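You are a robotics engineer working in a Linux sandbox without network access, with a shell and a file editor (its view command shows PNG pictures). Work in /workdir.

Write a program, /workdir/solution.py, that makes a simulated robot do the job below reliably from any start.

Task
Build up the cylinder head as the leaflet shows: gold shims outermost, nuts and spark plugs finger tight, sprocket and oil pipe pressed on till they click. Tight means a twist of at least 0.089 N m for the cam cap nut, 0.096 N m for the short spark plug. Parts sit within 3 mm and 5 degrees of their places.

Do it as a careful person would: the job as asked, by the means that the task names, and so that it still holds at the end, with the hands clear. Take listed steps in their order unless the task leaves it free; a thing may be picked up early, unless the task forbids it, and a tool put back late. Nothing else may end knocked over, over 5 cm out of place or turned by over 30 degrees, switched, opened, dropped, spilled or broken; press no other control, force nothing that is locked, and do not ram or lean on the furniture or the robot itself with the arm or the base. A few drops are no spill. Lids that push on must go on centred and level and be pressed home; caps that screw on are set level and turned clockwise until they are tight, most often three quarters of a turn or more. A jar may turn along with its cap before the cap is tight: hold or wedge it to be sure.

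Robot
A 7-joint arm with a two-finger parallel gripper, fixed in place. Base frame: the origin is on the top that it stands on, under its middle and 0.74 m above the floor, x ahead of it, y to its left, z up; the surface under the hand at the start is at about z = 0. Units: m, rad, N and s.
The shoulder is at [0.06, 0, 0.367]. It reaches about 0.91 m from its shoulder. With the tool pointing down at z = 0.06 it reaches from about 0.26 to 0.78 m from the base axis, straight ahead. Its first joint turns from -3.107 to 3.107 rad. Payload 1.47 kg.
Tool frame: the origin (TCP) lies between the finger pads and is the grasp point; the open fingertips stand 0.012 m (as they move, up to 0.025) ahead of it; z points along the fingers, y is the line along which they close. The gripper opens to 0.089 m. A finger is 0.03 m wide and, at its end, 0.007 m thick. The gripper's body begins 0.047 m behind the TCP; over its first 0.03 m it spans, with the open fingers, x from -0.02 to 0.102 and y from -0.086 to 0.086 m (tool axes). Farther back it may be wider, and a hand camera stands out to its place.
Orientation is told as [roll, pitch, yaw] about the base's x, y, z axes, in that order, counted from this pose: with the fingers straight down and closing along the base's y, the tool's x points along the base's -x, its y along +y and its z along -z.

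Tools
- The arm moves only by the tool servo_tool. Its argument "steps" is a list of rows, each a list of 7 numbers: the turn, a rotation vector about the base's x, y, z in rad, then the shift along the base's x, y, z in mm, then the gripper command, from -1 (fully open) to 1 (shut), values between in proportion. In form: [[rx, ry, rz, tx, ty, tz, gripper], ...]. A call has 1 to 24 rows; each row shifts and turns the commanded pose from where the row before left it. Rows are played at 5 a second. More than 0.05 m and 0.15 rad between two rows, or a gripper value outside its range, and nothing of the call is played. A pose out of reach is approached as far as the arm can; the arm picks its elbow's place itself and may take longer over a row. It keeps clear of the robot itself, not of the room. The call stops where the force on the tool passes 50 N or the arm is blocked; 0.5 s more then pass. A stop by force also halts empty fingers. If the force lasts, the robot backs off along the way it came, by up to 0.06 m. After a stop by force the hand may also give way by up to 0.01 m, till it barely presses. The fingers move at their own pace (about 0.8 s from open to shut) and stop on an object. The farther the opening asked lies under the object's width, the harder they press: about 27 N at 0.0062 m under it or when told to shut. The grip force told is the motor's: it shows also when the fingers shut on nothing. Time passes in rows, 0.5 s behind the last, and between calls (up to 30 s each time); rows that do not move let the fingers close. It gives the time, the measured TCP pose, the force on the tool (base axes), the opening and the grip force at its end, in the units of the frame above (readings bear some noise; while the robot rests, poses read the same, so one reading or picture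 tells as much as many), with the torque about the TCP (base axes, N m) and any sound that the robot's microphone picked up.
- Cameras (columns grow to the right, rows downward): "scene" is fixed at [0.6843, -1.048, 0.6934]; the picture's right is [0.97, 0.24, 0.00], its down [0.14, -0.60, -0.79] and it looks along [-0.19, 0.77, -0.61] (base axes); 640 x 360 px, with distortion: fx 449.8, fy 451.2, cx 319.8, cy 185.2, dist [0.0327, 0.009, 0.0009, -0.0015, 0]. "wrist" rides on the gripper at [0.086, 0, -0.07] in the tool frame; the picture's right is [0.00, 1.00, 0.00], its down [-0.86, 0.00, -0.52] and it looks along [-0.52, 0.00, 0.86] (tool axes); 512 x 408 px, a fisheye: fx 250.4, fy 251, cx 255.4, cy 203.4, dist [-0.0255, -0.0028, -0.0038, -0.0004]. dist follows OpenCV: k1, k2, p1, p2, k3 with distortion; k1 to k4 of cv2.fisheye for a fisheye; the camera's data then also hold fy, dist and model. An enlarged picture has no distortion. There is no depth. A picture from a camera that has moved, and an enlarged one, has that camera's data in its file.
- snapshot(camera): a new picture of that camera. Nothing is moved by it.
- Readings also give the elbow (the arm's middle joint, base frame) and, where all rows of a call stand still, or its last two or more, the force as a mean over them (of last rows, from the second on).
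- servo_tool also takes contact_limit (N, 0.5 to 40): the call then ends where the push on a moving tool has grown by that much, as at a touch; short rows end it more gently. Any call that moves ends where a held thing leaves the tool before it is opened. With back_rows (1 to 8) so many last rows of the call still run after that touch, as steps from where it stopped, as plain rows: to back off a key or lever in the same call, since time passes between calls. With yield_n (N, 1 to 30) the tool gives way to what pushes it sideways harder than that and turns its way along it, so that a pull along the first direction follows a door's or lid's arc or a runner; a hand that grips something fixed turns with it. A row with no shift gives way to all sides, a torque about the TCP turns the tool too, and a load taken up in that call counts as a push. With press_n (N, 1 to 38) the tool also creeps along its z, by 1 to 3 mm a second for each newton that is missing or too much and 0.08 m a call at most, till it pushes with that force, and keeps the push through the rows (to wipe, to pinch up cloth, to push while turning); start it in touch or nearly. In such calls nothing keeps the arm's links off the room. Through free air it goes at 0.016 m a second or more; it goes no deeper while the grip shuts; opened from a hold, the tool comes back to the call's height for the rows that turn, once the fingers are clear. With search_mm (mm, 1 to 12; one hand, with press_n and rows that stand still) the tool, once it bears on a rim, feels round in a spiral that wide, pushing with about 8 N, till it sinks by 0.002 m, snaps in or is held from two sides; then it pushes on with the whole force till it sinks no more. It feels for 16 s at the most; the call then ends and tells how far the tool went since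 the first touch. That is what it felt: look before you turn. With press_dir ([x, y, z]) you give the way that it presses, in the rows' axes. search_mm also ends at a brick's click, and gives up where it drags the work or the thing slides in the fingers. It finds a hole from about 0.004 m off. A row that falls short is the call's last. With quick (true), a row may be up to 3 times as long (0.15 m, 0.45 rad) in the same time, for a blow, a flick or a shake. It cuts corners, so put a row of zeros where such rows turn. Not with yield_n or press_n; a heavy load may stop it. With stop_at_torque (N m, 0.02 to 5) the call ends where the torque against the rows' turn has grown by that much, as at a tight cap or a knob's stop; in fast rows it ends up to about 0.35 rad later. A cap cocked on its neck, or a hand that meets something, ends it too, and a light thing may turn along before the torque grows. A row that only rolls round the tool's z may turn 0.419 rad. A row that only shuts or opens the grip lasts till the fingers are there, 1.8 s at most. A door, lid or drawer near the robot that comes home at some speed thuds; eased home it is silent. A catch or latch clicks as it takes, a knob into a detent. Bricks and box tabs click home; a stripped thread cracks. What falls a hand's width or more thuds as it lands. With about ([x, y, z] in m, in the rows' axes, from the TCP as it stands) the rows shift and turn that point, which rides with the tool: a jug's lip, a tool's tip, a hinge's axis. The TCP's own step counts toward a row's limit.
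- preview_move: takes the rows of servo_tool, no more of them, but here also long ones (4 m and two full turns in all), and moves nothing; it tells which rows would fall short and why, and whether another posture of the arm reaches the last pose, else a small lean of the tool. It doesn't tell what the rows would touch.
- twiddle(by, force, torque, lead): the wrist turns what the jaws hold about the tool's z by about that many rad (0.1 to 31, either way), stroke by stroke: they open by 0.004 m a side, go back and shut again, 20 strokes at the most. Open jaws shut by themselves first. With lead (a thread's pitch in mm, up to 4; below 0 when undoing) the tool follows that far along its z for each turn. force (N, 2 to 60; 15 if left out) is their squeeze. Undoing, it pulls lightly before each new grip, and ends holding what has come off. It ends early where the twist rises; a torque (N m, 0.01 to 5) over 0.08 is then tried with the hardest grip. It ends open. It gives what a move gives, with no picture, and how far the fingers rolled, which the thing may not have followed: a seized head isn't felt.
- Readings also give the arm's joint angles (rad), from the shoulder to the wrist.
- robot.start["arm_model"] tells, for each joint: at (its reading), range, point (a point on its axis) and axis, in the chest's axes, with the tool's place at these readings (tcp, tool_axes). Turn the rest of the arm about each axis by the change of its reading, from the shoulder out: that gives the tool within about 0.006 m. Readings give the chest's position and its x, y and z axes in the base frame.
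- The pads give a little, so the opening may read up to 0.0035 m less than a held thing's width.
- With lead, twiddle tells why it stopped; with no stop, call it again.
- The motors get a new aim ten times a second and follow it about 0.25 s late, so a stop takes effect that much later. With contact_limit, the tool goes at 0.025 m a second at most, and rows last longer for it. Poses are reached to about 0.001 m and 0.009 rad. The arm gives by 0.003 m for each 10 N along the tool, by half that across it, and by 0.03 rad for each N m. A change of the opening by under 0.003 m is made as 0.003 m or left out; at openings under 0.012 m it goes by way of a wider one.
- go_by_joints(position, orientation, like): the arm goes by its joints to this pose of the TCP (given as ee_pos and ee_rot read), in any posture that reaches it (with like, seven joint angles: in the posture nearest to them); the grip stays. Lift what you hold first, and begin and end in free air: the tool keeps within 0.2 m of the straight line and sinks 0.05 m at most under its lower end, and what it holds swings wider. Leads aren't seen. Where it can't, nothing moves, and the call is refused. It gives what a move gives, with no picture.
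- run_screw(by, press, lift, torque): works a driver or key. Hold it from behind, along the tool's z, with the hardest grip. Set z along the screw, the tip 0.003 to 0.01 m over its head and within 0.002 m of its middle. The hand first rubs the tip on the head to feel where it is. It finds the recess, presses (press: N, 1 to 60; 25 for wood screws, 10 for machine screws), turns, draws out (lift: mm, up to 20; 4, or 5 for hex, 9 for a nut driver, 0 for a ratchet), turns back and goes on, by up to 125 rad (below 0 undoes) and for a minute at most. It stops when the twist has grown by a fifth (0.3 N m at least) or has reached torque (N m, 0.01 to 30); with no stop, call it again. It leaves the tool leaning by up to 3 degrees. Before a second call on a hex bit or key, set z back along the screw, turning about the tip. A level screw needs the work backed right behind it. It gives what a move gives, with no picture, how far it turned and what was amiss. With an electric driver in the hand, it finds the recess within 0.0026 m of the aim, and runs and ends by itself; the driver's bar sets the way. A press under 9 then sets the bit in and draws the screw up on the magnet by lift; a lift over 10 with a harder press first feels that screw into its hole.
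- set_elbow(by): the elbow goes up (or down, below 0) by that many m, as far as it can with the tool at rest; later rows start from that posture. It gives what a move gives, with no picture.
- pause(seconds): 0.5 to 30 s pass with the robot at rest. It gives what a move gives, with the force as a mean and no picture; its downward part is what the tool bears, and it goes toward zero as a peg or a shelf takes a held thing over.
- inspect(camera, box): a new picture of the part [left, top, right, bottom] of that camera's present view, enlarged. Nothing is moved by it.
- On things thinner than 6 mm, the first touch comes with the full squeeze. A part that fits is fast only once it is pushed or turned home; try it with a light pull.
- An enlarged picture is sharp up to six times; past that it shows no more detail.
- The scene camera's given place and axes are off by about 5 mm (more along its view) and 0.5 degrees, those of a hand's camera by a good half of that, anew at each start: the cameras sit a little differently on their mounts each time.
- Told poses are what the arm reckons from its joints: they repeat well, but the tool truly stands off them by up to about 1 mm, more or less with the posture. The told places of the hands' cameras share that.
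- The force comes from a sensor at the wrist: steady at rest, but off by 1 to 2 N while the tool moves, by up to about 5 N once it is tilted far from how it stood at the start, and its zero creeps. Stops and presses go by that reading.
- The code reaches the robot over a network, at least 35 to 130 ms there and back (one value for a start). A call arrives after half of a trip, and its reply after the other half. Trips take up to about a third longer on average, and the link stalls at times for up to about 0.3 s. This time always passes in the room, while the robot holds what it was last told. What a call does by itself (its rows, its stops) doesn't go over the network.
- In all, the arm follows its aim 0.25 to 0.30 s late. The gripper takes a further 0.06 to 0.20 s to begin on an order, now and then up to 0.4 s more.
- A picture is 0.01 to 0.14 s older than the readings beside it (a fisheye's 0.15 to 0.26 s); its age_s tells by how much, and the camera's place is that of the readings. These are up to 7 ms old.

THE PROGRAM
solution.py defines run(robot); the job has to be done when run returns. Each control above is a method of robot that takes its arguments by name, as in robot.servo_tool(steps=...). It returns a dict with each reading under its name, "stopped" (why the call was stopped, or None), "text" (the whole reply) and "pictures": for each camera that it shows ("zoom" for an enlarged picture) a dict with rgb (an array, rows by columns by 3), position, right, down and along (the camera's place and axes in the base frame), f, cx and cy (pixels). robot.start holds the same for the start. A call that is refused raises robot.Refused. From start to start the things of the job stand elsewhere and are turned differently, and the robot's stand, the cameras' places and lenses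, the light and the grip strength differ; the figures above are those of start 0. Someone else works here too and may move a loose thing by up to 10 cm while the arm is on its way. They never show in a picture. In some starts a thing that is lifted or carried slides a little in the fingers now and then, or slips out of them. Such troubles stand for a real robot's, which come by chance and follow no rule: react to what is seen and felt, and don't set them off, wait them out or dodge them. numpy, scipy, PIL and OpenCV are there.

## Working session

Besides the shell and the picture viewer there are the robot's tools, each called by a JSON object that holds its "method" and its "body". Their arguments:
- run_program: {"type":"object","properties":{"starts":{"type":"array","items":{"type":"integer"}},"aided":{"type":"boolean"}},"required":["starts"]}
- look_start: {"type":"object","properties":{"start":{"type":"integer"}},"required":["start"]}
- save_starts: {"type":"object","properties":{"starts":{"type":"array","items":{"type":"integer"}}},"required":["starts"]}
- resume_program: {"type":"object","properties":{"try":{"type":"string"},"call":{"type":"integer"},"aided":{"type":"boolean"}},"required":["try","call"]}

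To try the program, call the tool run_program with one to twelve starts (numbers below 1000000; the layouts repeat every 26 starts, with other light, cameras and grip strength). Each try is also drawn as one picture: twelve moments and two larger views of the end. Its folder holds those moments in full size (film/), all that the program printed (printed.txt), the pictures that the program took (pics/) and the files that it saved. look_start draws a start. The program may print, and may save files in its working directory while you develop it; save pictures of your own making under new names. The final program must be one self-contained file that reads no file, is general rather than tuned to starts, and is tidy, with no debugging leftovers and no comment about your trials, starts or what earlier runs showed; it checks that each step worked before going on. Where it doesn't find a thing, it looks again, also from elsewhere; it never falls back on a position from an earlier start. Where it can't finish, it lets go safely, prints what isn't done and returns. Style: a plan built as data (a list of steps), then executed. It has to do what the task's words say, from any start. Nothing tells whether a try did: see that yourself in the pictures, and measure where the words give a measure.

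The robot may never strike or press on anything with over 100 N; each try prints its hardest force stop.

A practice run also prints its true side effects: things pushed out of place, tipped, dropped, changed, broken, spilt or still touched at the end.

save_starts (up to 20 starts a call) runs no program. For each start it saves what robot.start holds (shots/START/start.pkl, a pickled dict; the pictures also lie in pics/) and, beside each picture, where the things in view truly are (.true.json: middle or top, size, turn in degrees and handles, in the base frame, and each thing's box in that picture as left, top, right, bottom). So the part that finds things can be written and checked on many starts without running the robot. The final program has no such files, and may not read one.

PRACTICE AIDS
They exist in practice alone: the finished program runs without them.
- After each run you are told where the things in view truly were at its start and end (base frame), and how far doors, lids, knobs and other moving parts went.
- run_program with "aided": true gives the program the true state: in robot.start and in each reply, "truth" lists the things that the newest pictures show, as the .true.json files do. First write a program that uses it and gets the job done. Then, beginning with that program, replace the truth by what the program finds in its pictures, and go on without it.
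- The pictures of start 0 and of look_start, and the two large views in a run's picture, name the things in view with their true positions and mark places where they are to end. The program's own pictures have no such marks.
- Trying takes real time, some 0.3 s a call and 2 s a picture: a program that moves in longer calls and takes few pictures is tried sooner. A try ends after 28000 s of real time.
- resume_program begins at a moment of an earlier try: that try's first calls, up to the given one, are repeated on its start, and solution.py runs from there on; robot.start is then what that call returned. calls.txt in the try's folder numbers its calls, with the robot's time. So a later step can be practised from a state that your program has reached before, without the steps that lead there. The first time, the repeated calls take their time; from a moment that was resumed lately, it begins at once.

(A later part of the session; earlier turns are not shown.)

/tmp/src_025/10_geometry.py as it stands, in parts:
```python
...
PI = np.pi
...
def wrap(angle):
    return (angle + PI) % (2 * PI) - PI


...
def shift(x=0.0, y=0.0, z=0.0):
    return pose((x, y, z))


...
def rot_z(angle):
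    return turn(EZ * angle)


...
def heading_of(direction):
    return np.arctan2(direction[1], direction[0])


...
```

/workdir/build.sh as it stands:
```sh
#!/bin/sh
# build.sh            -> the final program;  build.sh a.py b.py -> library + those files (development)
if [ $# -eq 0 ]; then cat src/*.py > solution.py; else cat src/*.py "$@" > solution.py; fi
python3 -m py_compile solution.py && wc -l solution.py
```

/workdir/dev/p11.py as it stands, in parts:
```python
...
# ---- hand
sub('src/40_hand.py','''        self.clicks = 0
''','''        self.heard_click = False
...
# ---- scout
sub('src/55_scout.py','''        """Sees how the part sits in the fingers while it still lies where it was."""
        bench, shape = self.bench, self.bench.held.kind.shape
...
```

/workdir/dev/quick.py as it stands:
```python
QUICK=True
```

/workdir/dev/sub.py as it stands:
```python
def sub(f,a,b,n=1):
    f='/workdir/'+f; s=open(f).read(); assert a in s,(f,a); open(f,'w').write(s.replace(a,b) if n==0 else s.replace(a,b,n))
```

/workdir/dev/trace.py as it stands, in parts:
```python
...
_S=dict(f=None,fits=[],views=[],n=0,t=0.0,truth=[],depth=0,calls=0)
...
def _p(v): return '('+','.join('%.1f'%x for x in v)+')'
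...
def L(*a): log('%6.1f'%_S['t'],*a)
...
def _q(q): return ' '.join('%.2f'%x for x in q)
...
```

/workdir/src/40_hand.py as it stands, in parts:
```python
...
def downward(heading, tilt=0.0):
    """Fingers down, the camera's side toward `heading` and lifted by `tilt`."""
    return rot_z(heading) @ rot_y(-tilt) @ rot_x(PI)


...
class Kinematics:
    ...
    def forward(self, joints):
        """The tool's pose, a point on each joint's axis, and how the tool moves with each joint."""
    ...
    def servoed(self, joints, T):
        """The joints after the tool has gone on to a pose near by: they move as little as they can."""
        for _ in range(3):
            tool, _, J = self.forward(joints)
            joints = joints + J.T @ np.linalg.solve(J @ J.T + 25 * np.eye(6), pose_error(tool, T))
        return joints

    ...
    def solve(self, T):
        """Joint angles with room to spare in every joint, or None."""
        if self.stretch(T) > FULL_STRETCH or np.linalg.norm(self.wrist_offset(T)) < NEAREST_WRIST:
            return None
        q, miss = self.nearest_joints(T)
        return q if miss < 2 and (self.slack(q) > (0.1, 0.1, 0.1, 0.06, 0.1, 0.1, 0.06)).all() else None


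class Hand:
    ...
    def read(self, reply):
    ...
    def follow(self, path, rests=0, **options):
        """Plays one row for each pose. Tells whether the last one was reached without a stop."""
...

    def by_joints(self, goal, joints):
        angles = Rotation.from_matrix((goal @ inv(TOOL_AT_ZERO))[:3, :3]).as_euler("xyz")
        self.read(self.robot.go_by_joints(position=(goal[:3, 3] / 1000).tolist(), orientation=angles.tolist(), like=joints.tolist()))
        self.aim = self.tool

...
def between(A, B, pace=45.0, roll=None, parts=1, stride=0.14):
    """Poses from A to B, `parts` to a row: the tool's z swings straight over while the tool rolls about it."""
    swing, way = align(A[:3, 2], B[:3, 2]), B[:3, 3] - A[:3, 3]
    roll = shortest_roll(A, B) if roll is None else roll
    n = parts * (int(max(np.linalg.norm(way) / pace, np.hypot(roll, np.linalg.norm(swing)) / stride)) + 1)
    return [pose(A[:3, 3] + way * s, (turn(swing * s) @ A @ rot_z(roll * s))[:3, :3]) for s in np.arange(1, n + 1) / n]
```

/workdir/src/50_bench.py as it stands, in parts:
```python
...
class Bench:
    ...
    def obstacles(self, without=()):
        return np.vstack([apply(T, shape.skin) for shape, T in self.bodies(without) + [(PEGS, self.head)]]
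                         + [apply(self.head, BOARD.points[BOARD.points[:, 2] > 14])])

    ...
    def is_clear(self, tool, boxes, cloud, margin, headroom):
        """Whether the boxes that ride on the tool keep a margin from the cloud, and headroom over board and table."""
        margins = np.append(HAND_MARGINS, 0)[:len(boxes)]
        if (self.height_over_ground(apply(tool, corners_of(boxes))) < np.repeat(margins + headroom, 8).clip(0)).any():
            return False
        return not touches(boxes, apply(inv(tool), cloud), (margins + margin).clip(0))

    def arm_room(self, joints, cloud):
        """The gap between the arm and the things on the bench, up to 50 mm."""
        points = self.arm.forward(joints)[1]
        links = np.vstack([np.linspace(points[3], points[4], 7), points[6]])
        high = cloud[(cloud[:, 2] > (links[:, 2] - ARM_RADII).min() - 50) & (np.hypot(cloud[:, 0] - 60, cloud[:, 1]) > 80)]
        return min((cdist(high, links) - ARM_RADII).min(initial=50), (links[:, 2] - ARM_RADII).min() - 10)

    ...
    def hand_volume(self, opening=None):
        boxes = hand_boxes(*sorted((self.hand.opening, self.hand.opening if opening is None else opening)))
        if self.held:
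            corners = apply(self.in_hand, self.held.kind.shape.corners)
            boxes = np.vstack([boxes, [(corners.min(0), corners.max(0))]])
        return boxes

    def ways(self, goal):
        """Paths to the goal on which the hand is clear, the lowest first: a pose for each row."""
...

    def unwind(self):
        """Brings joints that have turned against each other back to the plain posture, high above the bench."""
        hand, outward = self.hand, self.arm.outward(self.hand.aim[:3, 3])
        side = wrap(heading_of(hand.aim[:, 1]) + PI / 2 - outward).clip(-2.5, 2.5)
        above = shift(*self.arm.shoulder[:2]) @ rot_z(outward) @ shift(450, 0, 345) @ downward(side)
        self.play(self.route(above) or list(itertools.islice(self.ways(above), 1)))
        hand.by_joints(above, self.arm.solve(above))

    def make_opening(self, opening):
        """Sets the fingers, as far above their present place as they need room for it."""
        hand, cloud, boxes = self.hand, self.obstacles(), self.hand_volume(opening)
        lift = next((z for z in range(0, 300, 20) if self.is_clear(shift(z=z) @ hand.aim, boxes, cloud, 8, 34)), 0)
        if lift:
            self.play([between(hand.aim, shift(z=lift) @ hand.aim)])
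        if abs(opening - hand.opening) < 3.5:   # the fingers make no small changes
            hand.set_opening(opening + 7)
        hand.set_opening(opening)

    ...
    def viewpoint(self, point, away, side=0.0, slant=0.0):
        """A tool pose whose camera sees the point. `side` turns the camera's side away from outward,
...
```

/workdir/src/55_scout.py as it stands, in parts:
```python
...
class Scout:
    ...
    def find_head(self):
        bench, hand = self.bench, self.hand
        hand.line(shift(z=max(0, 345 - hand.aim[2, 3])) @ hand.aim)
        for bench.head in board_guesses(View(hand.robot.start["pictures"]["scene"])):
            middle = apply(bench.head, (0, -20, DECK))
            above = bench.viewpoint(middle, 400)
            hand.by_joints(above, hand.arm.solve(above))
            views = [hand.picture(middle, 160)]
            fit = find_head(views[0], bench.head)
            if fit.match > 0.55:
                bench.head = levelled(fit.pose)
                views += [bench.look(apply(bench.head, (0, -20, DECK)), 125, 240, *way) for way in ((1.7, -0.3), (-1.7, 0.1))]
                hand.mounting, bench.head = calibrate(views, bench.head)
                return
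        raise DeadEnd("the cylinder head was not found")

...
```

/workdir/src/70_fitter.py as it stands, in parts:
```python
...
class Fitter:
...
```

```bash
cd /workdir; awk '/PLAN oil pipe/{f=1} f' runs/025_start13/log.txt | cut -c1-200 | head -70
```

```text
 922.5 PLAN oil pipe at (0, 35) (250.0,97.5,47.2)z1.00 seat c0.2 w12 0/0 o22 > 0/0 o22 at (-6.0,35.0,136.5) 1s
 927.5   track True 0.76 len235 moved (0.9,1.3,0.0) 
 931.7   grip w12.7 0.70 dhand(-0.2,0.4,-0.0) (1.6,0.1,-0.0) 
 936.4   route [12] 0.33 -0.33 -0.77 2.97 -0.53 0.46 1.66 pred 0.42 0.73 -1.26 2.22 0.90 0.92 0.15 is 0.16 0.43 -0.96 2.27 0.52 0.71 0.41 room 50
 937.4   seat 0.62/0.65 slid (0.1,0.0,-0.4) dhand(-0.0,0.1,-0.0) (-0.1,0.0,-0.0) head 0.72 (0.2,0.5,-0.1) off (-0.4,-0.4,22.3) 
 938.9   seat 0.59/0.65 slid (-2.6,-0.0,-1.0) dhand(-0.0,0.1,-0.0) (-0.2,0.0,-0.0) head 0.78 (0.6,0.5,-0.1) off (-0.3,0.3,10.2) 
 942.6    said ['stopped in row 9: TOUCH'] at (-4.9,33.9,133.1) F (-0.6,0.4,1.3) w12.7
 942.6   push True gap 0.9 aside 0.6 F (-0.6,0.4,1.3)
 944.7   gauge views 1 best 0.75 head 0.88 gap 1.5 aside 0.2 
 949.7    said ['stopped in row 5: TOUCH'] at (-0.2,34.7,148.7) F (-0.4,0.3,1.6) w0.0
 950.8    said ['stopped in row 2: TOUCH'] at (-0.0,34.6,148.7) F (-0.4,-0.0,1.5) w0.0
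 953.2    said ['heard: snap', 'stopped in row 8: TOUCH'] at (-0.6,33.9,147.6) F (-0.0,1.0,3.6) w0.0
 953.2   click True tool (-0.6,33.9,147.6)
 954.2   gauge views 1 best 0.73 head 0.87 gap 0.3 aside 0.1 
 960.3 examine plug True (-275.8,109.1,25.4)z-0.00 moved (0.1,0.3,-1.2) ev 82 57 89 54 55 13 es 94/0.62 125/0.69 104/0.65 32/0.47 67/0.55 -20/0.35 
 960.3 PLAN plug at (-50, -64) (-275.8,109.1,25.4)z-0.00 seat c2.6 w12 50/0 o22 > -40/0 o22 at (-41.0,-79.7,117.6) 1s
 968.0    said ['out of reach, approached as far as the arm can: row 1'] at (-252.6,119.3,99.8) F (-0.7,-0.1,0.6) w21.9
 969.2   route [8, 2] -0.77 0.74 -0.61 1.60 0.55 0.94 -1.19 pred -1.26 0.94 0.31 2.03 0.62 -0.82 -0.41 is -1.33 0.96 0.40 2.02 0.64 -0.84 -0.50 room 23
 969.2   track True 0.65 len331 moved (0.6,-0.4,-0.0) 
 973.6   grip w10.8 0.57 dhand(-0.0,0.3,0.0) (-0.0,0.1,0.1) 
 975.0   unwind -1.31 0.94 0.39 2.02 0.70 -0.85 -0.50
 985.0 PRINT plug at (-50, -64): it found no way there; nothing moved
 985.0   unwind -1.76 0.61 0.95 1.41 2.66 -1.38 -2.48
 986.2 PRINT plug at (-50, -64): it found no way there; nothing moved
 986.2   unwind -1.76 0.60 0.95 1.42 2.65 -1.37 -2.47
 987.3 PRINT plug at (-50, -64): it found no way there; nothing moved
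 987.3   unwind -1.75 0.61 0.95 1.41 2.65 -1.38 -2.47
 988.4 PRINT plug at (-50, -64): it found no way there; nothing moved
 988.4   unwind -1.76 0.60 0.96 1.42 2.66 -1.38 -2.47
 989.5 PRINT plug at (-50, -64): it found no way there; nothing moved
 989.5   unwind -1.76 0.60 0.95 1.42 2.65 -1.37 -2.47
 990.7 PRINT plug at (-50, -64): it found no way there; nothing moved
 990.7   unwind -1.76 0.60 0.96 1.41 2.66 -1.37 -2.47
 991.8 PRINT plug at (-50, -64): it found no way there; nothing moved
 991.8   unwind -1.76 0.60 0.95 1.42 2.65 -1.37 -2.47
 992.9 PRINT plug at (-50, -64): it found no way there; nothing moved
 992.9   unwind -1.75 0.60 0.95 1.41 2.65 -1.38 -2.47
 994.0 PRINT plug at (-50, -64): it found no way there; nothing moved
 994.0   unwind -1.76 0.61 0.95 1.41 2.65 -1.38 -2.47
 995.1 PRINT plug at (-50, -64): it found no way there; nothing moved
 995.1   unwind -1.77 0.59 0.96 1.42 2.66 -1.36 -2.47
 996.3 PRINT plug at (-50, -64): it found no way there; nothing moved
 996.3   unwind -1.76 0.59 0.95 1.42 2.65 -1.37 -2.47
 997.4 PRINT plug at (-50, -64): it found no way there; nothing moved
 997.4   unwind -1.76 0.60 0.95 1.42 2.65 -1.37 -2.47
 998.5 PRINT plug at (-50, -64): it found no way there; nothing moved
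 998.5   unwind -1.75 0.61 0.95 1.41 2.65 -1.38 -2.47
 999.6 PRINT plug at (-50, -64): it found no way there; nothing moved
 999.6   unwind -1.77 0.59 0.96 1.42 2.66 -1.37 -2.47
1000.8 PRINT plug at (-50, -64): it found no way there; nothing moved
1000.8   unwind -1.77 0.59 0.96 1.42 2.66 -1.37 -2.47
1001.9 PRINT plug at (-50, -64): it found no way there; nothing moved
1001.9   unwind -1.75 0.61 0.95 1.41 2.65 -1.38 -2.47
1003.0 PRINT plug at (-50, -64): it found no way there; nothing moved
1003.0   unwind -1.76 0.60 0.95 1.42 2.65 -1.37 -2.47
1004.1 PRINT plug at (-50, -64): it found no way there; nothing moved
1004.1   unwind -1.76 0.61 0.96 1.41 2.66 -1.38 -2.47
1005.3 PRINT plug at (-50, -64): it found no way there; nothing moved
1005.3   unwind -1.76 0.60 0.95 1.42 2.65 -1.37 -2.47
1006.4 PRINT plug at (-50, -64): it found no way there; nothing moved
1006.4 PRINT Stopped: too many tries came to nothing.
1006.4   unwind -1.76 0.60 0.95 1.42 2.65 -1.37 -2.47
1007.5 PRINT plug at (-50, -64): it found no way there; nothing moved
1008.4 PRINT Not done: plug at (-50, -64); plug at (50, -64)
1008.4 END real 1732s
```

```bash
cd /workdir; for s in 14 7 25 13; do echo "== $s"; grep "PRINT\|ASIDE\|unwind\|route\|hardest\|push False\|left the\|DOWN\|END\|click\|Trace" runs/025_start$s/log.txt | cut -c1-210 | awk 'NR<=34'; done
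```

```text
== 14
 192.6 ASIDE tappet at (78, 0) (-205.7,197.3,13.5)z0.00 c2.6 w27 -19/0 to (-416.4,-11.9,30.8)
 192.6 PLAN tappet at (78, 0) (-205.7,197.3,13.5)z0.00 DOWN c2.6 w27 -19/0 o37 > 60/0 o37 at (-416.4,-11.9,30.8) 8s
 213.5   unwind 1.05 0.16 -0.60 2.77 -2.46 0.09 -0.24
 235.7   unwind -2.49 -1.28 2.46 2.53 0.14 -1.33 0.87
 394.0 ASIDE plug at (-50, -64) (127.7,-61.6,23.8)z-0.03 c2.8 w74 3/0 to (-412.3,90.2,22.3)
 449.0 ASIDE plug at (-50, -64) (132.1,-0.7,25.4)z0.01 c2.6 w23 -10/0 to (-282.3,120.3,44.7)
 693.9 ASIDE nut at (50, 23) (-149.6,-144.3,7.0)z0.00 c3.6 w15 0/0 to (-180.0,-85.9,42.0)
 693.9 PLAN nut at (50, 23) (-149.6,-144.3,7.0)z0.00 DOWN c3.6 w15 0/0 o25 > 61/0 o25 at (-180.0,-85.9,42.0) 3s
 713.2   route [9, 3] 0.42 0.88 -0.17 1.49 0.18 0.78 0.15 pred 0.66 1.02 -0.19 2.26 0.45 -1.11 0.22 is 0.63 1.02 -0.15 2.25 0.46 -1.13 0.19 room 33
 816.3   click True tool (115.7,0.1,117.1)
 859.4   click True tool (-0.7,35.8,147.5)
 923.2 PLAN plug at (50, -64) (-289.5,131.5,25.2)z0.00 DOWN c1.2 w12 0/0 o22 > 0/0 o22 at (-419.9,11.7,30.0) 10s
 968.9   unwind -0.05 0.52 -0.37 2.61 2.52 1.13 -2.65
1012.8 PRINT The cylinder head is built up.
1012.8 END real 1716s
== 7
 309.1 ASIDE plug at (-50, -64) (150.8,-69.6,24.0)z0.00 c1.2 w12 0/0 to (404.7,-24.7,30.0)
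 464.4 ASIDE nut at (-50, 23) (132.8,183.7,5.9)z1.00 c1.6 w13 0/0 to (-157.2,-92.2,43.0)
 464.4 PLAN nut at (-50, 23) (132.8,183.7,5.9)z1.00 DOWN c1.6 w13 0/0 o23 > 0/0 o23 at (-157.2,-92.2,43.0) 3s
 470.1   unwind 1.49 -0.22 -0.68 2.87 -0.49 0.69 -0.33
 510.8 ASIDE nut at (-50, 23) (-361.0,58.2,6.6)z1.00 c1.6 w13 20/0 to (-373.5,215.4,31.8)
 510.8 PLAN nut at (-50, 23) (-361.0,58.2,6.6)z1.00 DOWN c1.6 w13 20/0 o23 > 19/0 o23 at (-373.5,215.4,31.8) 2s
 539.1 ASIDE nut at (-50, 23) (-351.8,93.3,6.3)z0.00 c8.7 w15 20/0 to (-126.4,213.3,30.0)
 539.1 PLAN nut at (-50, 23) (-351.8,93.3,6.3)z0.00 DOWN c8.7 w15 20/0 o25 > 20/0 o25 at (-126.4,213.3,30.0) 2s
 641.1 ASIDE nut at (50, 23) (-120.3,214.9,6.7)z0.00 c3.7 w15 0/0 to (-165.0,-85.9,42.0)
 641.1 PLAN nut at (50, 23) (-120.3,214.9,6.7)z0.00 DOWN c3.7 w15 0/0 o25 > 61/0 o25 at (-165.0,-85.9,42.0) 3s
 660.9   route [12, 5] 0.36 0.46 -0.04 2.26 0.06 0.41 0.02 pred 0.29 0.93 0.31 1.70 1.60 0.70 -2.56 is 0.13 0.99 0.52 1.70 1.47 0.56 -2.55 room 22
 673.1   route [0, 17] 0.12 0.99 0.53 1.71 1.47 0.57 -2.55 pred 0.95 1.10 -0.49 0.93 0.60 1.42 0.53 is 0.93 1.09 -0.45 0.92 0.56 1.41 0.55 room 50
 774.6   click True tool (120.5,0.1,117.4)
 811.6   click True tool (-0.1,34.9,147.6)
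 830.7    said ['stopped in row 5: the held thing left the tool; the commanded pose is now the measured one'] at (204.4,-38.6,233.7) F (0.0,-0.4,0.6) w0.0
 830.7   route [29] 1.48 0.55 -0.04 2.03 -0.29 1.05 -0.34 pred 1.67 0.85 -0.52 1.76 -0.76 1.04 2.32 is 1.49 0.27 -0.04 1.97 -0.26 1.36 -0.42 room 50
 830.7 PRINT plug at (-50, -64): stopped on the way
 848.5 PLAN plug at (-50, -64) (226.5,-47.1,25.2)z0.00 DOWN c2.6 w23 0/0 o31 > 0/0 o33 at (-153.2,123.2,45.0) 9s
 915.6   push False gap 12.2 aside 0.2 F (-0.5,-0.1,1.1)
1009.2 PRINT The cylinder head is built up.
1009.2 END real 1713s
== 25
 305.4 ASIDE plug at (-50, -64) (165.4,-0.9,24.1)z0.00 c1.4 w12 -10/0 to (-419.9,-22.0,32.7)
 379.1    said ['stopped in row 3: the held thing left the tool; the commanded pose is now the measured one'] at (-101.7,168.6,87.6) F (-0.5,0.2,-0.3) w26.0
 379.1 PRINT cap at (-50, 0): it slipped out of the fingers
 387.9   route [5, 6] 1.49 -0.97 -0.24 2.92 -0.47 1.12 1.35 pred 1.10 -1.09 -0.57 2.93 -0.36 1.08 -0.67 is 1.27 -1.20 -0.71 2.91 -0.54 1.15 -0.51 room 50
 398.6   route [0, 15] 1.27 -1.20 -0.71 2.91 -0.54 1.15 -0.51 pred 0.47 0.61 -0.16 1.69 0.29 1.06 0.55 is 0.56 0.62 -0.27 1.69 0.36 1.07 0.51 room 50
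 464.5 PLAN nut at (-50, -23) (67.6,94.0,21.5)z1.00 DOWN c2.8 w13 -9/0 o18 > -9/0 o23 at (-183.8,116.7,44.6) 5s
 530.7 ASIDE nut at (-50, 23) (-355.6,14.5,6.3)z1.00 c1.4 w13 0/0 to (-196.5,-94.2,43.0)
 530.7 PLAN nut at (-50, 23) (-355.6,14.5,6.3)z1.00 DOWN c1.4 w13 0/0 o23 > 0/0 o23 at (-196.5,-94.2,43.0) 2s
 559.7 ASIDE nut at (-50, 23) (72.5,188.8,6.3)z0.00 c11.9 w15 -10/0 to (-390.1,50.3,28.4)
 559.7 PLAN nut at (-50, 23) (72.5,188.8,6.3)z0.00 DOWN c11.9 w15 -10/0 o19 > -10/0 o25 at (-390.1,50.3,28.4) 8s
 591.2   unwind 1.87 -0.41 -2.21 2.64 -0.70 0.54 0.56
 671.2 ASIDE nut at (50, 23) (-393.4,50.7,6.6)z-0.00 c3.7 w15 0/0 to (-297.2,-92.9,42.0)
 671.2 PLAN nut at (50, 23) (-393.4,50.7,6.6)z-0.00 DOWN c3.7 w15 0/0 o25 > 61/0 o25 at (-297.2,-92.9,42.0) 2s
 721.4 PRINT nut at (50, 23): it does not catch the thread
 739.4 ASIDE nut at (50, 23) (-194.8,-100.0,21.2)z-1.00 c9.9 w15 -9/0 to (-199.1,-84.6,44.5)
 739.4 PLAN nut at (50, 23) (-194.8,-100.0,21.2)z-1.00 DOWN c9.9 w15 -9/0 o25 > 59/0 o25 at (-199.1,-84.6,44.5) 3s
 768.3 ASIDE nut at (50, 23) (-195.6,-97.1,20.9)z-0.00 c3.9 w15 0/0 to (-297.2,-92.9,42.0)
 768.3 PLAN nut at (50, 23) (-195.6,-97.1,20.9)z-0.00 DOWN c3.9 w15 0/0 o23 > 61/0 o25 at (-297.2,-92.9,42.0) 3s
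 787.8   route [6, 4] -0.21 0.51 0.47 2.20 -0.46 0.53 0.35 pred -0.57 0.60 0.24 2.34 1.58 0.93 -2.90 is -1.00 0.73 0.67 2.35 1.44 0.66 -2.90 room 50
 873.7   click True tool (118.2,-0.6,116.6)
 908.6   click True tool (-0.2,34.9,147.7)
 983.2   unwind -0.04 0.27 -0.17 2.59 2.63 0.27 0.35
1031.0 PRINT The cylinder head is built up.
1031.0 END real 1749s
== 13
 130.3 ASIDE tappet at (22, 0) (70.1,-153.7,13.6)z0.00 c2.4 w27 -19/0 to (-276.5,114.9,49.5)
 130.3 PLAN tappet at (22, 0) (70.1,-153.7,13.6)z0.00 DOWN c2.4 w27 -19/0 o37 > 50/0 o37 at (-276.5,114.9,49.5) 8s
 165.3 ASIDE tappet at (22, 0) (-289.1,-150.1,13.5)z0.00 c8.5 w27 10/15 to (419.4,-37.9,34.2)
 165.3 PLAN tappet at (22, 0) (-289.1,-150.1,13.5)z0.00 DOWN c8.5 w27 10/15 o37 > 9/0 o37 at (419.4,-37.9,34.2) 6s
 230.3 ASIDE tappet at (78, 0) (425.9,-42.9,13.5)z0.00 c2.4 w27 -19/0 to (-275.1,215.0,34.5)
 230.3 PLAN tappet at (78, 0) (425.9,-42.9,13.5)z0.00 DOWN c2.4 w27 -19/0 o37 > 50/0 o37 at (-275.1,215.0,34.5) 11s
 259.0   route [16, 3, 4] 0.79 0.61 -0.55 2.08 0.39 0.93 -0.28 pred -1.01 0.92 -0.24 2.13 0.28 -0.71 0.20 is -1.03 0.92 -0.21 2.13 0.30 -0.71 0.17 room 24
 359.0    said ['stopped in row 12: the held thing left the tool; the commanded pose is now the measured one'] at (22.0,-0.5,132.8) F (-0.3,-0.6,0.3) w0.0
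 359.0 PRINT blue shim at (22, 0): stopped on the way
 429.8 ASIDE plug at (-50, -64) (136.3,49.5,26.1)z0.03 c1.7 w12 1/15 to (425.7,-45.9,33.0)
 448.5   unwind 0.18 0.20 -0.70 2.90 -0.34 -0.19 -0.88
 456.6    said ['stopped in row 4: the held thing left the tool; the commanded pose is now the measured one'] at (127.9,-3.1,233.4) F (-0.3,0.1,0.3) w0.0
 456.6   route [7] 0.18 0.20 -0.70 2.90 -0.34 -0.19 -0.88 pred 0.42 -0.12 -0.88 2.07 -0.10 1.15 -1.14 is 0.32 -0.24 -0.81 2.54 -0.33 0.67 -0.97 room 50
 456.6 PRINT plug at (-50, -64): stopped on the way
 475.5 ASIDE plug at (-50, -64) (182.5,-6.7,25.0)z-0.01 c2.2 w12 19/0 to (409.7,17.8,35.5)
 493.6   route [12] 0.20 0.34 -0.63 2.46 0.96 0.67 -2.44 pred 0.68 0.32 -0.26 2.52 2.62 0.04 -2.44 is 1.02 0.35 -0.53 2.58 2.37 0.11 -2.08 room 50
 506.5 ASIDE plug at (-50, -64) (116.4,45.2,25.4)z-0.00 c2.7 w10 0/15 to (-243.3,110.1,48.0)
 528.0   unwind 0.26 0.22 -0.91 2.88 -0.46 -0.11 -0.59
 610.6 ASIDE cap at (50, 0) (-220.6,-144.0,8.5)z0.00 c8.4 w64 20/0 to (-156.1,121.5,40.2)
 610.6 PLAN cap at (50, 0) (-220.6,-144.0,8.5)z0.00 DOWN c8.4 w64 20/0 o72 > 20/0 o74 at (-156.1,121.5,40.2) 1s
 640.8 ASIDE cap at (50, 0) (-151.4,124.0,24.3)z-0.00 c2.8 w64 -10/0 to (399.2,-79.7,25.8)
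 640.8 PLAN cap at (50, 0) (-151.4,124.0,24.3)z-0.00 DOWN c2.8 w64 -10/0 o74 > 60/0 o74 at (399.2,-79.7,25.8) 1s
 700.9 ASIDE nut at (-50, -23) (-356.0,19.3,6.6)z1.00 c2.0 w13 20/0 to (-288.3,214.1,29.9)
 700.9 PLAN nut at (-50, -23) (-356.0,19.3,6.6)z1.00 DOWN c2.0 w13 20/0 o21 > 9/0 o23 at (-288.3,214.1,29.9) 2s
 920.0   click True tool (121.2,-0.1,116.9)
 936.4   route [12] 0.33 -0.33 -0.77 2.97 -0.53 0.46 1.66 pred 0.42 0.73 -1.26 2.22 0.90 0.92 0.15 is 0.16 0.43 -0.96 2.27 0.52 0.71 0.41 room 50
 953.2   click True tool (-0.6,33.9,147.6)
 969.2   route [8, 2] -0.77 0.74 -0.61 1.60 0.55 0.94 -1.19 pred -1.26 0.94 0.31 2.03 0.62 -0.82 -0.41 is -1.33 0.96 0.40 2.02 0.64 -0.84 -0.50 room 23
 975.0   unwind -1.31 0.94 0.39 2.02 0.70 -0.85 -0.50
 985.0 PRINT plug at (-50, -64): it found no way there; nothing moved
 985.0   unwind -1.76 0.61 0.95 1.41 2.66 -1.38 -2.48
 986.2 PRINT plug at (-50, -64): it found no way there; nothing moved
 986.2   unwind -1.76 0.60 0.95 1.42 2.65 -1.37 -2.47
 987.3 PRINT plug at (-50, -64): it found no way there; nothing moved
```

```bash
cd /workdir; cat dev/e7.py | head -40; cat dev/devlog.py; awk '$1>350 && $1<385' runs/025_start13/log.txt | cut -c1-200; awk '$1>690 && $1<740' runs/025_start25/log.txt | cut -c1-200
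```

```text
def run(robot):
    hand=Hand(robot); arm=hand.arm; f=open('log.txt','w'); np.set_printoptions(precision=2,suppress=True,linewidth=200)
    def st(tag,r=None): print(tag,'t',hand.t,hand.joints,hand.tool[:3,3].round(1),'elbow',arm.forward(hand.joints)[1][3].round(),[l for l in hand.text.split('\n') if not l.startswith(('t:','ee_','contact','ft_','opening','gripper','joint','chest','elbow:'))],file=f,flush=True)
    r0=hand.read
    def rd(r): r0(r); hand.t=r['t']
    hand.read=rd; hand.t=0
    def up(by=0.3):
        try: hand.read(robot.set_elbow(by=by))
        except robot.Refused as e: print('refused',e,file=f)
        st('  up%.2f'%by)
    hand.line(shift(z=380-hand.aim[2,3])@hand.aim); st('start'); up(); up()
    def go(p,h,t):
        G=pose(p)@downward(h,t); hand.follow(between(hand.aim,G,45,arm.roll_between(hand.aim,G,hand.joints[6])),rests=1); st('go'); up()
        print('     solve',arm.solve(hand.tool),file=f)
    go((500,0,330),0,0); go((500,0,330),2.6,0); go((500,0,330),-2.6,0); go((600,150,330),0.4,1.05); go((600,150,330),-0.6,1.05); go((500,200,330),2,1.05); go((500,200,330),-1,-0.8); go((350,100,330),2.5,0.2); go((330,0,400),-2,0.2); go((650,100,250),0.6,0.7); up(-0.05); up(0.05)

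# ---- development logging (not part of the final program)
import pickle as _pickle, time as _time, json as _json
np.set_printoptions(precision=1,suppress=True,linewidth=200)
_LOG=open('log.txt','w'); _T0=_time.time()
def log(*a): _LOG.write(' '.join(map(str,a))+'\n'); _LOG.flush()
_SKIP=('t','ee_pos','ee_rot','contact_force','ft_torque','opening','joint angles','elbow','chest position','chest axes',"joints allow a turn about the tool's z of",'gripper_force','mean force','stops so far','hardest press of base, trunk or arm so far')
def _said(text): return [l.replace("the force on the tool changed by as much as was asked; the commanded pose now lies on the row's line, as far along as the tool got","TOUCH")[:170] for l in text.split('\n') if l.split(':')[0] not in _SKIP and l.strip()]
 354.6   grip w21.9 0.98 dhand(0.1,0.9,-0.0) (-0.0,-0.1,-0.0)  TRUE-est(0.7,-1.1,-0.0) t1
 359.0    said ['stopped in row 12: the held thing left the tool; the commanded pose is now the measured one'] at (22.0,-0.5,132.8) F (-0.3,-0.6,0.3) w0.0
 359.0 PRINT blue shim at (22, 0): stopped on the way
 370.8   gauge views 3 best 0.96 head 0.81/0.86/0.85 gap 1.0 aside 4.5  TRUE-est(0.1,-0.2,-0.0) t6
 370.8 PLAN blue shim at (22, 0) (19.8,3.9,89.0)z1.00 seat c1.9 w22 -1/0 o27 > 0/0 o30 at (11.4,2.8,114.1) 6s
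 383.9   track True 0.97 len75 moved (-0.6,-0.3,0.0)  TRUE-est(0.7,0.1,-0.0) t6
 692.7   set down 0.16/0.45/0.47/0.39/0.21/0.46/0.13/0.42
 701.1 examine nut True (-289.6,-97.0,21.5)z1.00 moved (-3.1,-4.6,0.0) ev 2 87 26 29 26 3 es -12/0.34 101/0.95 1/0.40 19/0.50 2/0.41  TRUE-est(0.5,0.2,0.5) t180
 701.1 PLAN nut at (50, 23) (-289.6,-97.0,21.5)z1.00 seat c0.1 w13 0/0 o23 > 0/0 o23 at (50.0,23.0,157.7) 0s
 706.0   track True 0.98 len126 moved (0.1,0.2,0.0)  TRUE-est(0.4,-0.0,0.5) t180
 710.2   grip w12.7 0.91 dhand(-0.1,-0.1,-0.0) (0.0,-0.0,-0.0)  TRUE-est(-0.1,-0.1,0.4) t179
 715.4   seat 0.89/0.90 slid (0.4,-0.1,-0.4) dhand(0.0,-0.0,0.0) (0.0,-0.0,-0.0) head 0.80 (0.1,-0.3,-0.1) off (0.1,-0.1,21.5)  TRUE-est(0.1,0.2,0.1) t180
 716.6   seat 0.87/0.87 slid (0.0,-0.0,-0.1) dhand(0.0,-0.0,-0.0) (-0.0,-0.0,-0.0) head 0.81 (0.4,-0.2,0.1) off (-0.6,0.5,10.9)  TRUE-est(0.5,-0.6,-0.4) t180
 719.5   push True gap 4.7 aside 0.7 F (-0.5,0.4,-0.4)
 721.4 PRINT nut at (50, 23): it does not catch the thread
 730.4    said ['stopped in row 7: TOUCH'] at (-195.3,-101.5,45.1) F (-0.7,0.2,0.1) w12.7
 733.1   set down 0.99/0.99/0.98/0.17/0.99/0.98/0.74/0.99
 739.4 examine nut True (-194.8,-100.0,21.2)z-1.00 moved (-0.3,0.1,-0.3) ev 93 91 29 22 29 81 es 112/0.98 112/0.98 13/0.47 0/0.40 11/0.46  TRUE-est(-0.4,-0.2,0.8) t180
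 739.4 ASIDE nut at (50, 23) (-194.8,-100.0,21.2)z-1.00 c9.9 w15 -9/0 to (-199.1,-84.6,44.5)
 739.4 PLAN nut at (50, 23) (-194.8,-100.0,21.2)z-1.00 DOWN c9.9 w15 -9/0 o25 > 59/0 o25 at (-199.1,-84.6,44.5) 3s
```

```bash
cd /workdir; cat > dev/p12.py <<'E'
from sub import sub
s=open('/workdir/src/50_bench.py').read()
a,b=s.index('    def unwind(self):'),s.index('    def make_opening(')
s=s[:a]+'''    def unwind(self):
        """Brings joints that have turned against each other back to the plain posture, high above the bench."""
        hand, arm, cloud, boxes = self.hand, self.arm, self.obstacles(), self.hand_volume()
        outward = arm.outward(hand.aim[:3, 3])
        side = wrap(heading_of(hand.aim[:, 1]) + PI / 2 - outward).clip(-2.5, 2.5)
        above = shift(*arm.shoulder[:2]) @ rot_z(outward) @ shift(450, 0, 345) @ downward(side)
        plain = arm.solve(above)
        for T in next(self.ways(above), []):
            hand.follow([T])
            if all(self.arm_room(q, cloud) > 10 and self.is_clear(arm.forward(q)[0], boxes, cloud, 40, 120)
                   for q in np.linspace(hand.joints, plain, 16)):
                break
        for joints in np.linspace(hand.joints, plain, 2 + int(np.abs(plain - hand.joints)[:6].max() / 1.1))[1:]:
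            hand.by_joints(joints)

'''+s[b:]
open('/workdir/src/50_bench.py','w').write(s)
sub('src/40_hand.py','''    def by_joints(self, goal, joints):
''','''    def by_joints(self, joints):
        goal = self.arm.forward(joints)[0]
''')
sub('src/55_scout.py','''            above = bench.viewpoint(middle, 400)
            hand.by_joints(above, hand.arm.solve(above))
''','''            hand.by_joints(hand.arm.solve(bench.viewpoint(middle, 400)))
''')
E
cd dev; python3 p12.py; cd ..; grep -n by_joints src/*.py; grep -h "  unwind\|straighten" runs/02[2-5]*/log.txt | sed 's/>.*//' | awk '{print $3","$4","$5","$6","$7","$8","$9}' | sort -u | wc -l
cat > dev/e8.py <<'E'

def run(robot):
    f=Fitter(robot); hand,b,arm=f.hand,f.bench,f.hand.arm; np.set_printoptions(precision=2)
    f.scout.find_head()
    b0=hand.by_joints
    def bj(q):
        t=_S['t']; b0(q); L('     hop',_q(q),'is',_q(hand.joints),'z%.0f'%hand.tool[2,3],'%.1fs'%(_S['t']-t))
    hand.by_joints=bj
    Q=[(-1.76,0.61,0.95,1.41,2.66,-1.38,-2.48),(1.05,0.16,-0.60,2.77,-2.46,0.09,-0.24),(-2.49,-1.28,2.46,2.53,0.14,-1.33,0.87),(-1.31,0.94,0.39,2.02,0.70,-0.85,-0.50),
       (1.87,-0.41,-2.21,2.64,-0.70,0.54,0.56),(-0.05,0.52,-0.37,2.61,2.52,1.13,-2.65),(0.18,0.20,-0.70,2.90,-0.34,-0.19,-0.88),(0.13,0.99,0.52,1.70,1.47,0.56,-2.55),(0.3,0.5,0.2,1.6,-2.9,-1.2,2.9)]
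    for q in np.array(Q):
        T=arm.forward(q)[0]; q[0]+=wrap(arm.outward(b.head[:3,3])-arm.outward(T[:3,3])); q[0]=np.clip(q[0],-3,3); T=arm.forward(q)[0]
        for S in between(T,shift(z=max(0,330-T[2,3]))@T): q=arm.servoed(q,S)
        L('GO',_q(q),_p(arm.forward(q)[0][:3,3]))
        line=np.linspace(hand.joints,q,20)
        if min(arm.forward(x)[0][2,3] for x in line)<230: L('  skipped'); continue
        try:
            for x in np.linspace(hand.joints,q,5)[1:]: b0(x)
            hand.line(shift(z=200-hand.aim[2,3])@hand.aim)
        except robot.Refused as e: L('  setup refused',e)
        try: b.unwind()
        except f.troubles as e: L('  FAILED',e)
E
./build.sh dev/devlog.py dev/quick.py dev/trace.py dev/e8.py
```

```text
src/40_hand.py:199:    def by_joints(self, joints):
src/40_hand.py:202:        self.read(self.robot.go_by_joints(position=(goal[:3, 3] / 1000).tolist(), orientation=angles.tolist(), like=joints.tolist()))
src/50_bench.py:149:            hand.by_joints(joints)
src/55_scout.py:23:            hand.by_joints(hand.arm.solve(bench.viewpoint(middle, 400)))
86
2297 solution.py
```

{"method": "run_program", "body": {"starts": [13]}}

```text
start 13: the program ran to its end; ended at 16 s after 8 calls; force stops 0; side effects: none; picture: runs/026_start13/film.png
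truly, at the start (base frame, m): bucket tappet middle [0.558, -0.609, 0.013], turned -94.0 degrees; gold valve shim middle [0.435, -0.625, 0.025], turned 90.0 degrees; bucket tappet middle [0.553, -0.355, 0.012], turned 44.0 degrees; blue valve shim middle [0.435, -0.578, 0.025], turned 90.0 degrees; bucket tappet middle [0.562, -0.25, 0.013], turned -90.0 degrees; blue valve shim middle [0.435, -0.484, 0.025], turned 90.0 degrees; bucket tappet middle [0.324, -0.416, 0.027], turned -36.0 degrees; gold valve shim middle [0.435, -0.531, 0.025], turned 90.0 degrees; twin camshaft middle [0.277, -0.301, 0.075], turned -59.0 degrees; cam bearing cap middle [0.552, -0.541, 0.009], turned 102.0 degrees; cam bearing cap middle [0.252, -0.512, 0.025], turned 172.0 degrees; thrust spacer middle [0.405, -0.095, 0.035], turned -180.0 degrees; cam cap nut middle [0.375, -0.625, 0.022], turned 90.0 degrees; cam cap nut middle [0.388, -0.676, 0.007], turned 54.0 degrees; cam cap nut middle [0.398, -0.511, 0.022], turned 99.0 degrees; cam cap nut middle [0.532, -0.479, 0.022], turned 103.0 degrees
truly, at the end (base frame, m): bucket tappet middle [0.558, -0.609, 0.013], turned -94.0 degrees; gold valve shim middle [0.435, -0.625, 0.025], turned 90.0 degrees; bucket tappet middle [0.553, -0.355, 0.012], turned 44.0 degrees; blue valve shim middle [0.435, -0.578, 0.025], turned 90.0 degrees; bucket tappet middle [0.562, -0.25, 0.013], turned -90.0 degrees; blue valve shim middle [0.435, -0.484, 0.025], turned 90.0 degrees; bucket tappet middle [0.324, -0.416, 0.027], turned -36.0 degrees; gold valve shim middle [0.435, -0.531, 0.025], turned 90.0 degrees; twin camshaft middle [0.277, -0.301, 0.075], turned -59.0 degrees; cam bearing cap middle [0.552, -0.541, 0.009], turned 102.0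 degrees; cam bearing cap middle [0.252, -0.512, 0.025], turned 172.0 degrees; thrust spacer middle [0.405, -0.095, 0.035], turned -180.0 degrees; cam cap nut middle [0.375, -0.625, 0.022], turned 90.0 degrees; cam cap nut middle [0.388, -0.676, 0.007], turned 54.0 degrees; cam cap nut middle [0.398, -0.511, 0.022], turned 99.0 degrees; cam cap nut middle [0.532, -0.479, 0.022], turned 103.0 degrees
```

```bash
cd /workdir; cat runs/026_start13/log.txt | cut -c1-200
```

```text
  15.7 head (407.8,-319.6,0.0) 89.9 0.88/0.88/0.90/0.86
  15.7 GO -1.32 0.61 0.95 1.41 2.66 -1.38 -2.48 (390.6,-303.8,342.5)
  15.7   skipped
  15.7 GO -0.22 -1.09 -0.30 2.86 -0.56 1.16 -2.15 (256.4,-180.4,330.0)
  15.7   skipped
  15.7 GO -1.81 -0.37 1.02 2.85 -0.34 -0.61 0.53 (420.9,-303.2,330.0)
  15.7   skipped
  15.7 GO -0.73 0.36 0.31 1.87 1.77 -0.53 -1.47 (513.2,-416.4,330.0)
  15.7   skipped
  15.7 GO 0.22 -0.65 -0.81 2.40 -0.39 1.41 0.46 (284.4,-206.1,330.0)
  15.7   skipped
  15.7 GO -0.40 -0.43 -0.38 2.67 1.95 0.29 -2.02 (385.5,-299.1,330.0)
  15.7   skipped
  15.7 GO -0.07 -0.79 -0.55 2.66 -0.60 1.00 -0.72 (308.8,-228.5,330.0)
  15.7   skipped
  15.7 GO -1.41 0.42 0.55 1.86 1.26 0.70 -1.98 (540.5,-441.6,330.0)
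  15.7   skipped
  15.7 GO -1.08 0.45 0.20 1.51 -2.90 -1.33 2.94 (367.7,-282.7,330.0)
  15.7   skipped
```

```bash
cd /workdir; sed -i 's/^    b0=hand.by_joints/    hand.line(shift(z=345-hand.aim[2,3])@hand.aim); b0=hand.by_joints/' dev/e8.py; ./build.sh dev/devlog.py dev/quick.py dev/trace.py dev/e8.py
```

```text
2297 solution.py
```

{"method": "run_program", "body": {"starts": [13], "aided": true}}

```text
start 13: the program ran to its end; ended at 122 s after 81 calls; force stops 0; side effects: none; picture: runs/027_start13/film.png
truly, at the start (base frame, m): bucket tappet middle [0.558, -0.609, 0.013], turned -94.0 degrees; gold valve shim middle [0.435, -0.625, 0.025], turned 90.0 degrees; bucket tappet middle [0.553, -0.355, 0.012], turned 44.0 degrees; blue valve shim middle [0.435, -0.578, 0.025], turned 90.0 degrees; bucket tappet middle [0.562, -0.25, 0.013], turned -90.0 degrees; blue valve shim middle [0.435, -0.484, 0.025], turned 90.0 degrees; bucket tappet middle [0.324, -0.416, 0.027], turned -36.0 degrees; gold valve shim middle [0.435, -0.531, 0.025], turned 90.0 degrees; twin camshaft middle [0.277, -0.301, 0.075], turned -59.0 degrees; cam bearing cap middle [0.552, -0.541, 0.009], turned 102.0 degrees; cam bearing cap middle [0.252, -0.512, 0.025], turned 172.0 degrees; thrust spacer middle [0.405, -0.095, 0.035], turned -180.0 degrees; cam cap nut middle [0.375, -0.625, 0.022], turned 90.0 degrees; cam cap nut middle [0.388, -0.676, 0.007], turned 54.0 degrees; cam cap nut middle [0.398, -0.511, 0.022], turned 99.0 degrees; cam cap nut middle [0.532, -0.479, 0.022], turned 103.0 degrees
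truly, at the end (base frame, m): bucket tappet middle [0.558, -0.609, 0.013], turned -94.0 degrees; gold valve shim middle [0.435, -0.625, 0.025], turned 90.0 degrees; bucket tappet middle [0.553, -0.355, 0.012], turned 44.0 degrees; blue valve shim middle [0.435, -0.578, 0.025], turned 90.0 degrees; bucket tappet middle [0.562, -0.25, 0.013], turned -90.0 degrees; blue valve shim middle [0.435, -0.484, 0.025], turned 90.0 degrees; bucket tappet middle [0.324, -0.416, 0.027], turned -36.0 degrees; gold valve shim middle [0.435, -0.531, 0.025], turned 90.0 degrees; twin camshaft middle [0.277, -0.301, 0.075], turned -59.0 degrees; cam bearing cap middle [0.552, -0.541, 0.009], turned 102.0 degrees; cam bearing cap middle [0.252, -0.512, 0.025], turned 172.0 degrees; thrust spacer middle [0.405, -0.095, 0.035], turned -180.0 degrees; cam cap nut middle [0.375, -0.625, 0.022], turned 90.0 degrees; cam cap nut middle [0.388, -0.676, 0.007], turned 54.0 degrees; cam cap nut middle [0.398, -0.511, 0.022], turned 99.0 degrees; cam cap nut middle [0.532, -0.479, 0.022], turned 103.0 degrees
```

```bash
cd /workdir; cat runs/027_start13/log.txt | cut -c1-200
```

```text
  16.5 head (407.9,-319.6,0.0) 89.9 0.88/0.88/0.90/0.86
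  18.4 GO -1.32 0.61 0.95 1.41 2.66 -1.38 -2.48 (390.6,-303.8,342.5)
  28.2   unwind -1.31 0.74 0.88 1.66 2.52 -1.06 -2.36
  30.9      hop -1.14 0.44 0.61 1.77 1.70 -0.37 -1.50 is -1.14 0.44 0.61 1.77 1.70 -0.38 -1.49 z336 1.9s
  32.7      hop -0.94 0.18 0.31 1.92 0.85 0.38 -0.61 is -0.92 0.18 0.29 1.92 0.87 0.38 -0.62 z401 1.8s
  34.5      hop -0.74 -0.08 0.00 2.07 -0.00 1.14 0.28 is -0.88 -0.08 0.13 2.08 0.01 1.14 0.28 z345 1.8s
  34.5   unwound -0.88 -0.08 0.13 2.08 0.01 1.14 0.28 6.3s
  34.5 GO -0.22 -1.09 -0.30 2.86 -0.56 1.16 -2.15 (256.4,-180.4,330.0)
  41.6   unwind -0.36 -0.79 -0.46 3.11 -0.88 0.62 -1.98
  44.3      hop -0.74 -0.08 -0.00 2.07 -0.00 1.14 -2.50 is -0.67 -0.07 -0.07 2.07 -0.01 1.15 -2.50 z345 1.8s
  44.3   unwound -0.67 -0.07 -0.07 2.07 -0.01 1.15 -2.50 2.7s
  44.3 GO -1.81 -0.37 1.02 2.85 -0.34 -0.61 0.53 (420.9,-303.2,330.0)
  52.4   unwind -2.85 -0.74 2.16 2.78 -0.12 -1.12 0.68
  55.4      hop -1.71 -0.28 0.99 2.44 -0.14 0.16 0.34 is -1.72 -0.29 1.00 2.44 -0.12 0.16 0.33 z358 2.0s
  57.3      hop -0.70 -0.08 0.00 2.07 -0.00 1.14 0.08 is -0.72 -0.08 0.01 2.08 0.01 1.14 0.07 z345 1.9s
  57.3   unwound -0.72 -0.08 0.01 2.08 0.01 1.14 0.07 4.9s
  57.3 GO -0.73 0.36 0.31 1.87 1.77 -0.53 -1.47 (513.2,-416.4,330.0)
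  63.9   unwind -0.76 0.59 0.30 2.12 0.95 -0.64 -0.62
  66.5      hop -0.68 0.19 0.09 2.07 0.71 0.35 -0.37 is -0.65 0.19 0.06 2.07 0.72 0.35 -0.37 z315 1.7s
  68.2      hop -0.74 -0.08 0.00 2.07 -0.00 1.14 0.29 is -0.65 -0.08 -0.09 2.07 -0.01 1.15 0.30 z345 1.7s
  68.2   unwound -0.65 -0.08 -0.09 2.07 -0.01 1.15 0.30 4.3s
  68.2 GO 0.22 -0.65 -0.81 2.40 -0.39 1.41 0.46 (284.4,-206.1,330.0)
  73.7   unwind 0.26 -0.39 -1.03 2.62 -0.39 0.95 0.37
  76.5      hop -0.74 -0.08 0.00 2.07 -0.00 1.14 0.06 is -0.69 -0.07 -0.05 2.07 -0.01 1.15 0.07 z345 1.9s
  76.5   unwound -0.69 -0.07 -0.05 2.07 -0.01 1.15 0.07 2.8s
  76.5 GO -0.40 -0.43 -0.38 2.67 1.95 0.29 -2.02 (385.5,-299.1,330.0)
  83.3   unwind -0.48 0.01 -0.43 2.70 2.35 0.72 -2.49
  85.8      hop -0.54 -0.08 -0.26 2.45 1.48 0.69 -1.63 is -0.41 -0.08 -0.39 2.45 1.47 0.67 -1.63 z293 1.7s
  87.4      hop -0.64 -0.08 -0.13 2.26 0.74 0.92 -0.94 is -0.59 -0.08 -0.17 2.27 0.73 0.91 -0.94 z318 1.6s
  89.0      hop -0.74 -0.08 0.00 2.07 -0.00 1.14 -0.25 is -0.62 -0.08 -0.12 2.08 -0.01 1.14 -0.24 z344 1.6s
  89.0   unwound -0.62 -0.08 -0.12 2.08 -0.01 1.14 -0.24 5.7s
  89.0 GO -0.07 -0.79 -0.55 2.66 -0.60 1.00 -0.72 (308.8,-228.5,330.0)
  94.4   unwind -0.13 -0.44 -0.71 2.86 -0.79 0.46 -0.63
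  96.8      hop -0.74 -0.08 0.00 2.07 -0.00 1.14 -1.22 is -0.68 -0.07 -0.06 2.07 -0.01 1.15 -1.22 z345 1.6s
  96.8   unwound -0.68 -0.07 -0.06 2.07 -0.01 1.15 -1.22 2.4s
  96.8 GO -1.41 0.42 0.55 1.86 1.26 0.70 -1.98 (540.6,-441.5,330.0)
 102.9   unwind -1.36 0.68 0.50 1.83 1.43 0.62 -2.32
 105.4      hop -1.03 0.23 0.23 2.00 0.66 0.86 -1.48 is -1.02 0.22 0.23 2.01 0.66 0.85 -1.49 z279 1.6s
 106.9      hop -0.74 -0.08 0.00 2.07 -0.00 1.14 -0.82 is -0.73 -0.08 -0.01 2.08 -0.00 1.14 -0.82 z345 1.5s
 106.9   unwound -0.73 -0.08 -0.01 2.08 -0.00 1.14 -0.82 4.0s
 106.9 GO -1.08 0.45 0.20 1.51 -2.90 -1.33 2.94 (367.8,-282.7,330.0)
 115.6   unwind -0.79 0.60 -0.23 1.70 -2.65 -1.08 2.63
 118.2      hop -0.67 0.34 -0.26 1.80 -1.77 -0.38 1.81 is -0.69 0.34 -0.24 1.79 -1.79 -0.37 1.82 z363 1.8s
 120.0      hop -0.71 0.13 -0.13 1.93 -0.89 0.38 0.93 is -0.76 0.13 -0.08 1.94 -0.90 0.38 0.93 z421 1.8s
 121.8      hop -0.74 -0.08 0.00 2.07 -0.00 1.14 0.04 is -0.72 -0.08 -0.02 2.08 -0.00 1.14 0.05 z345 1.8s
 121.8   unwound -0.72 -0.08 -0.02 2.08 -0.00 1.14 0.05 6.2s
```

```bash
cd /workdir; ./build.sh dev/devlog.py dev/trace.py; cd dev; (OMP_NUM_THREADS=1 OPENBLAS_NUM_THREADS=1 nohup python3 t40.py 0 1 3 4 5 6 7 13 18 8 9 10 11 12 15 24 20 34 > /tmp/t40_new.txt 2>&1 &)
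```

```text
2274 solution.py
```

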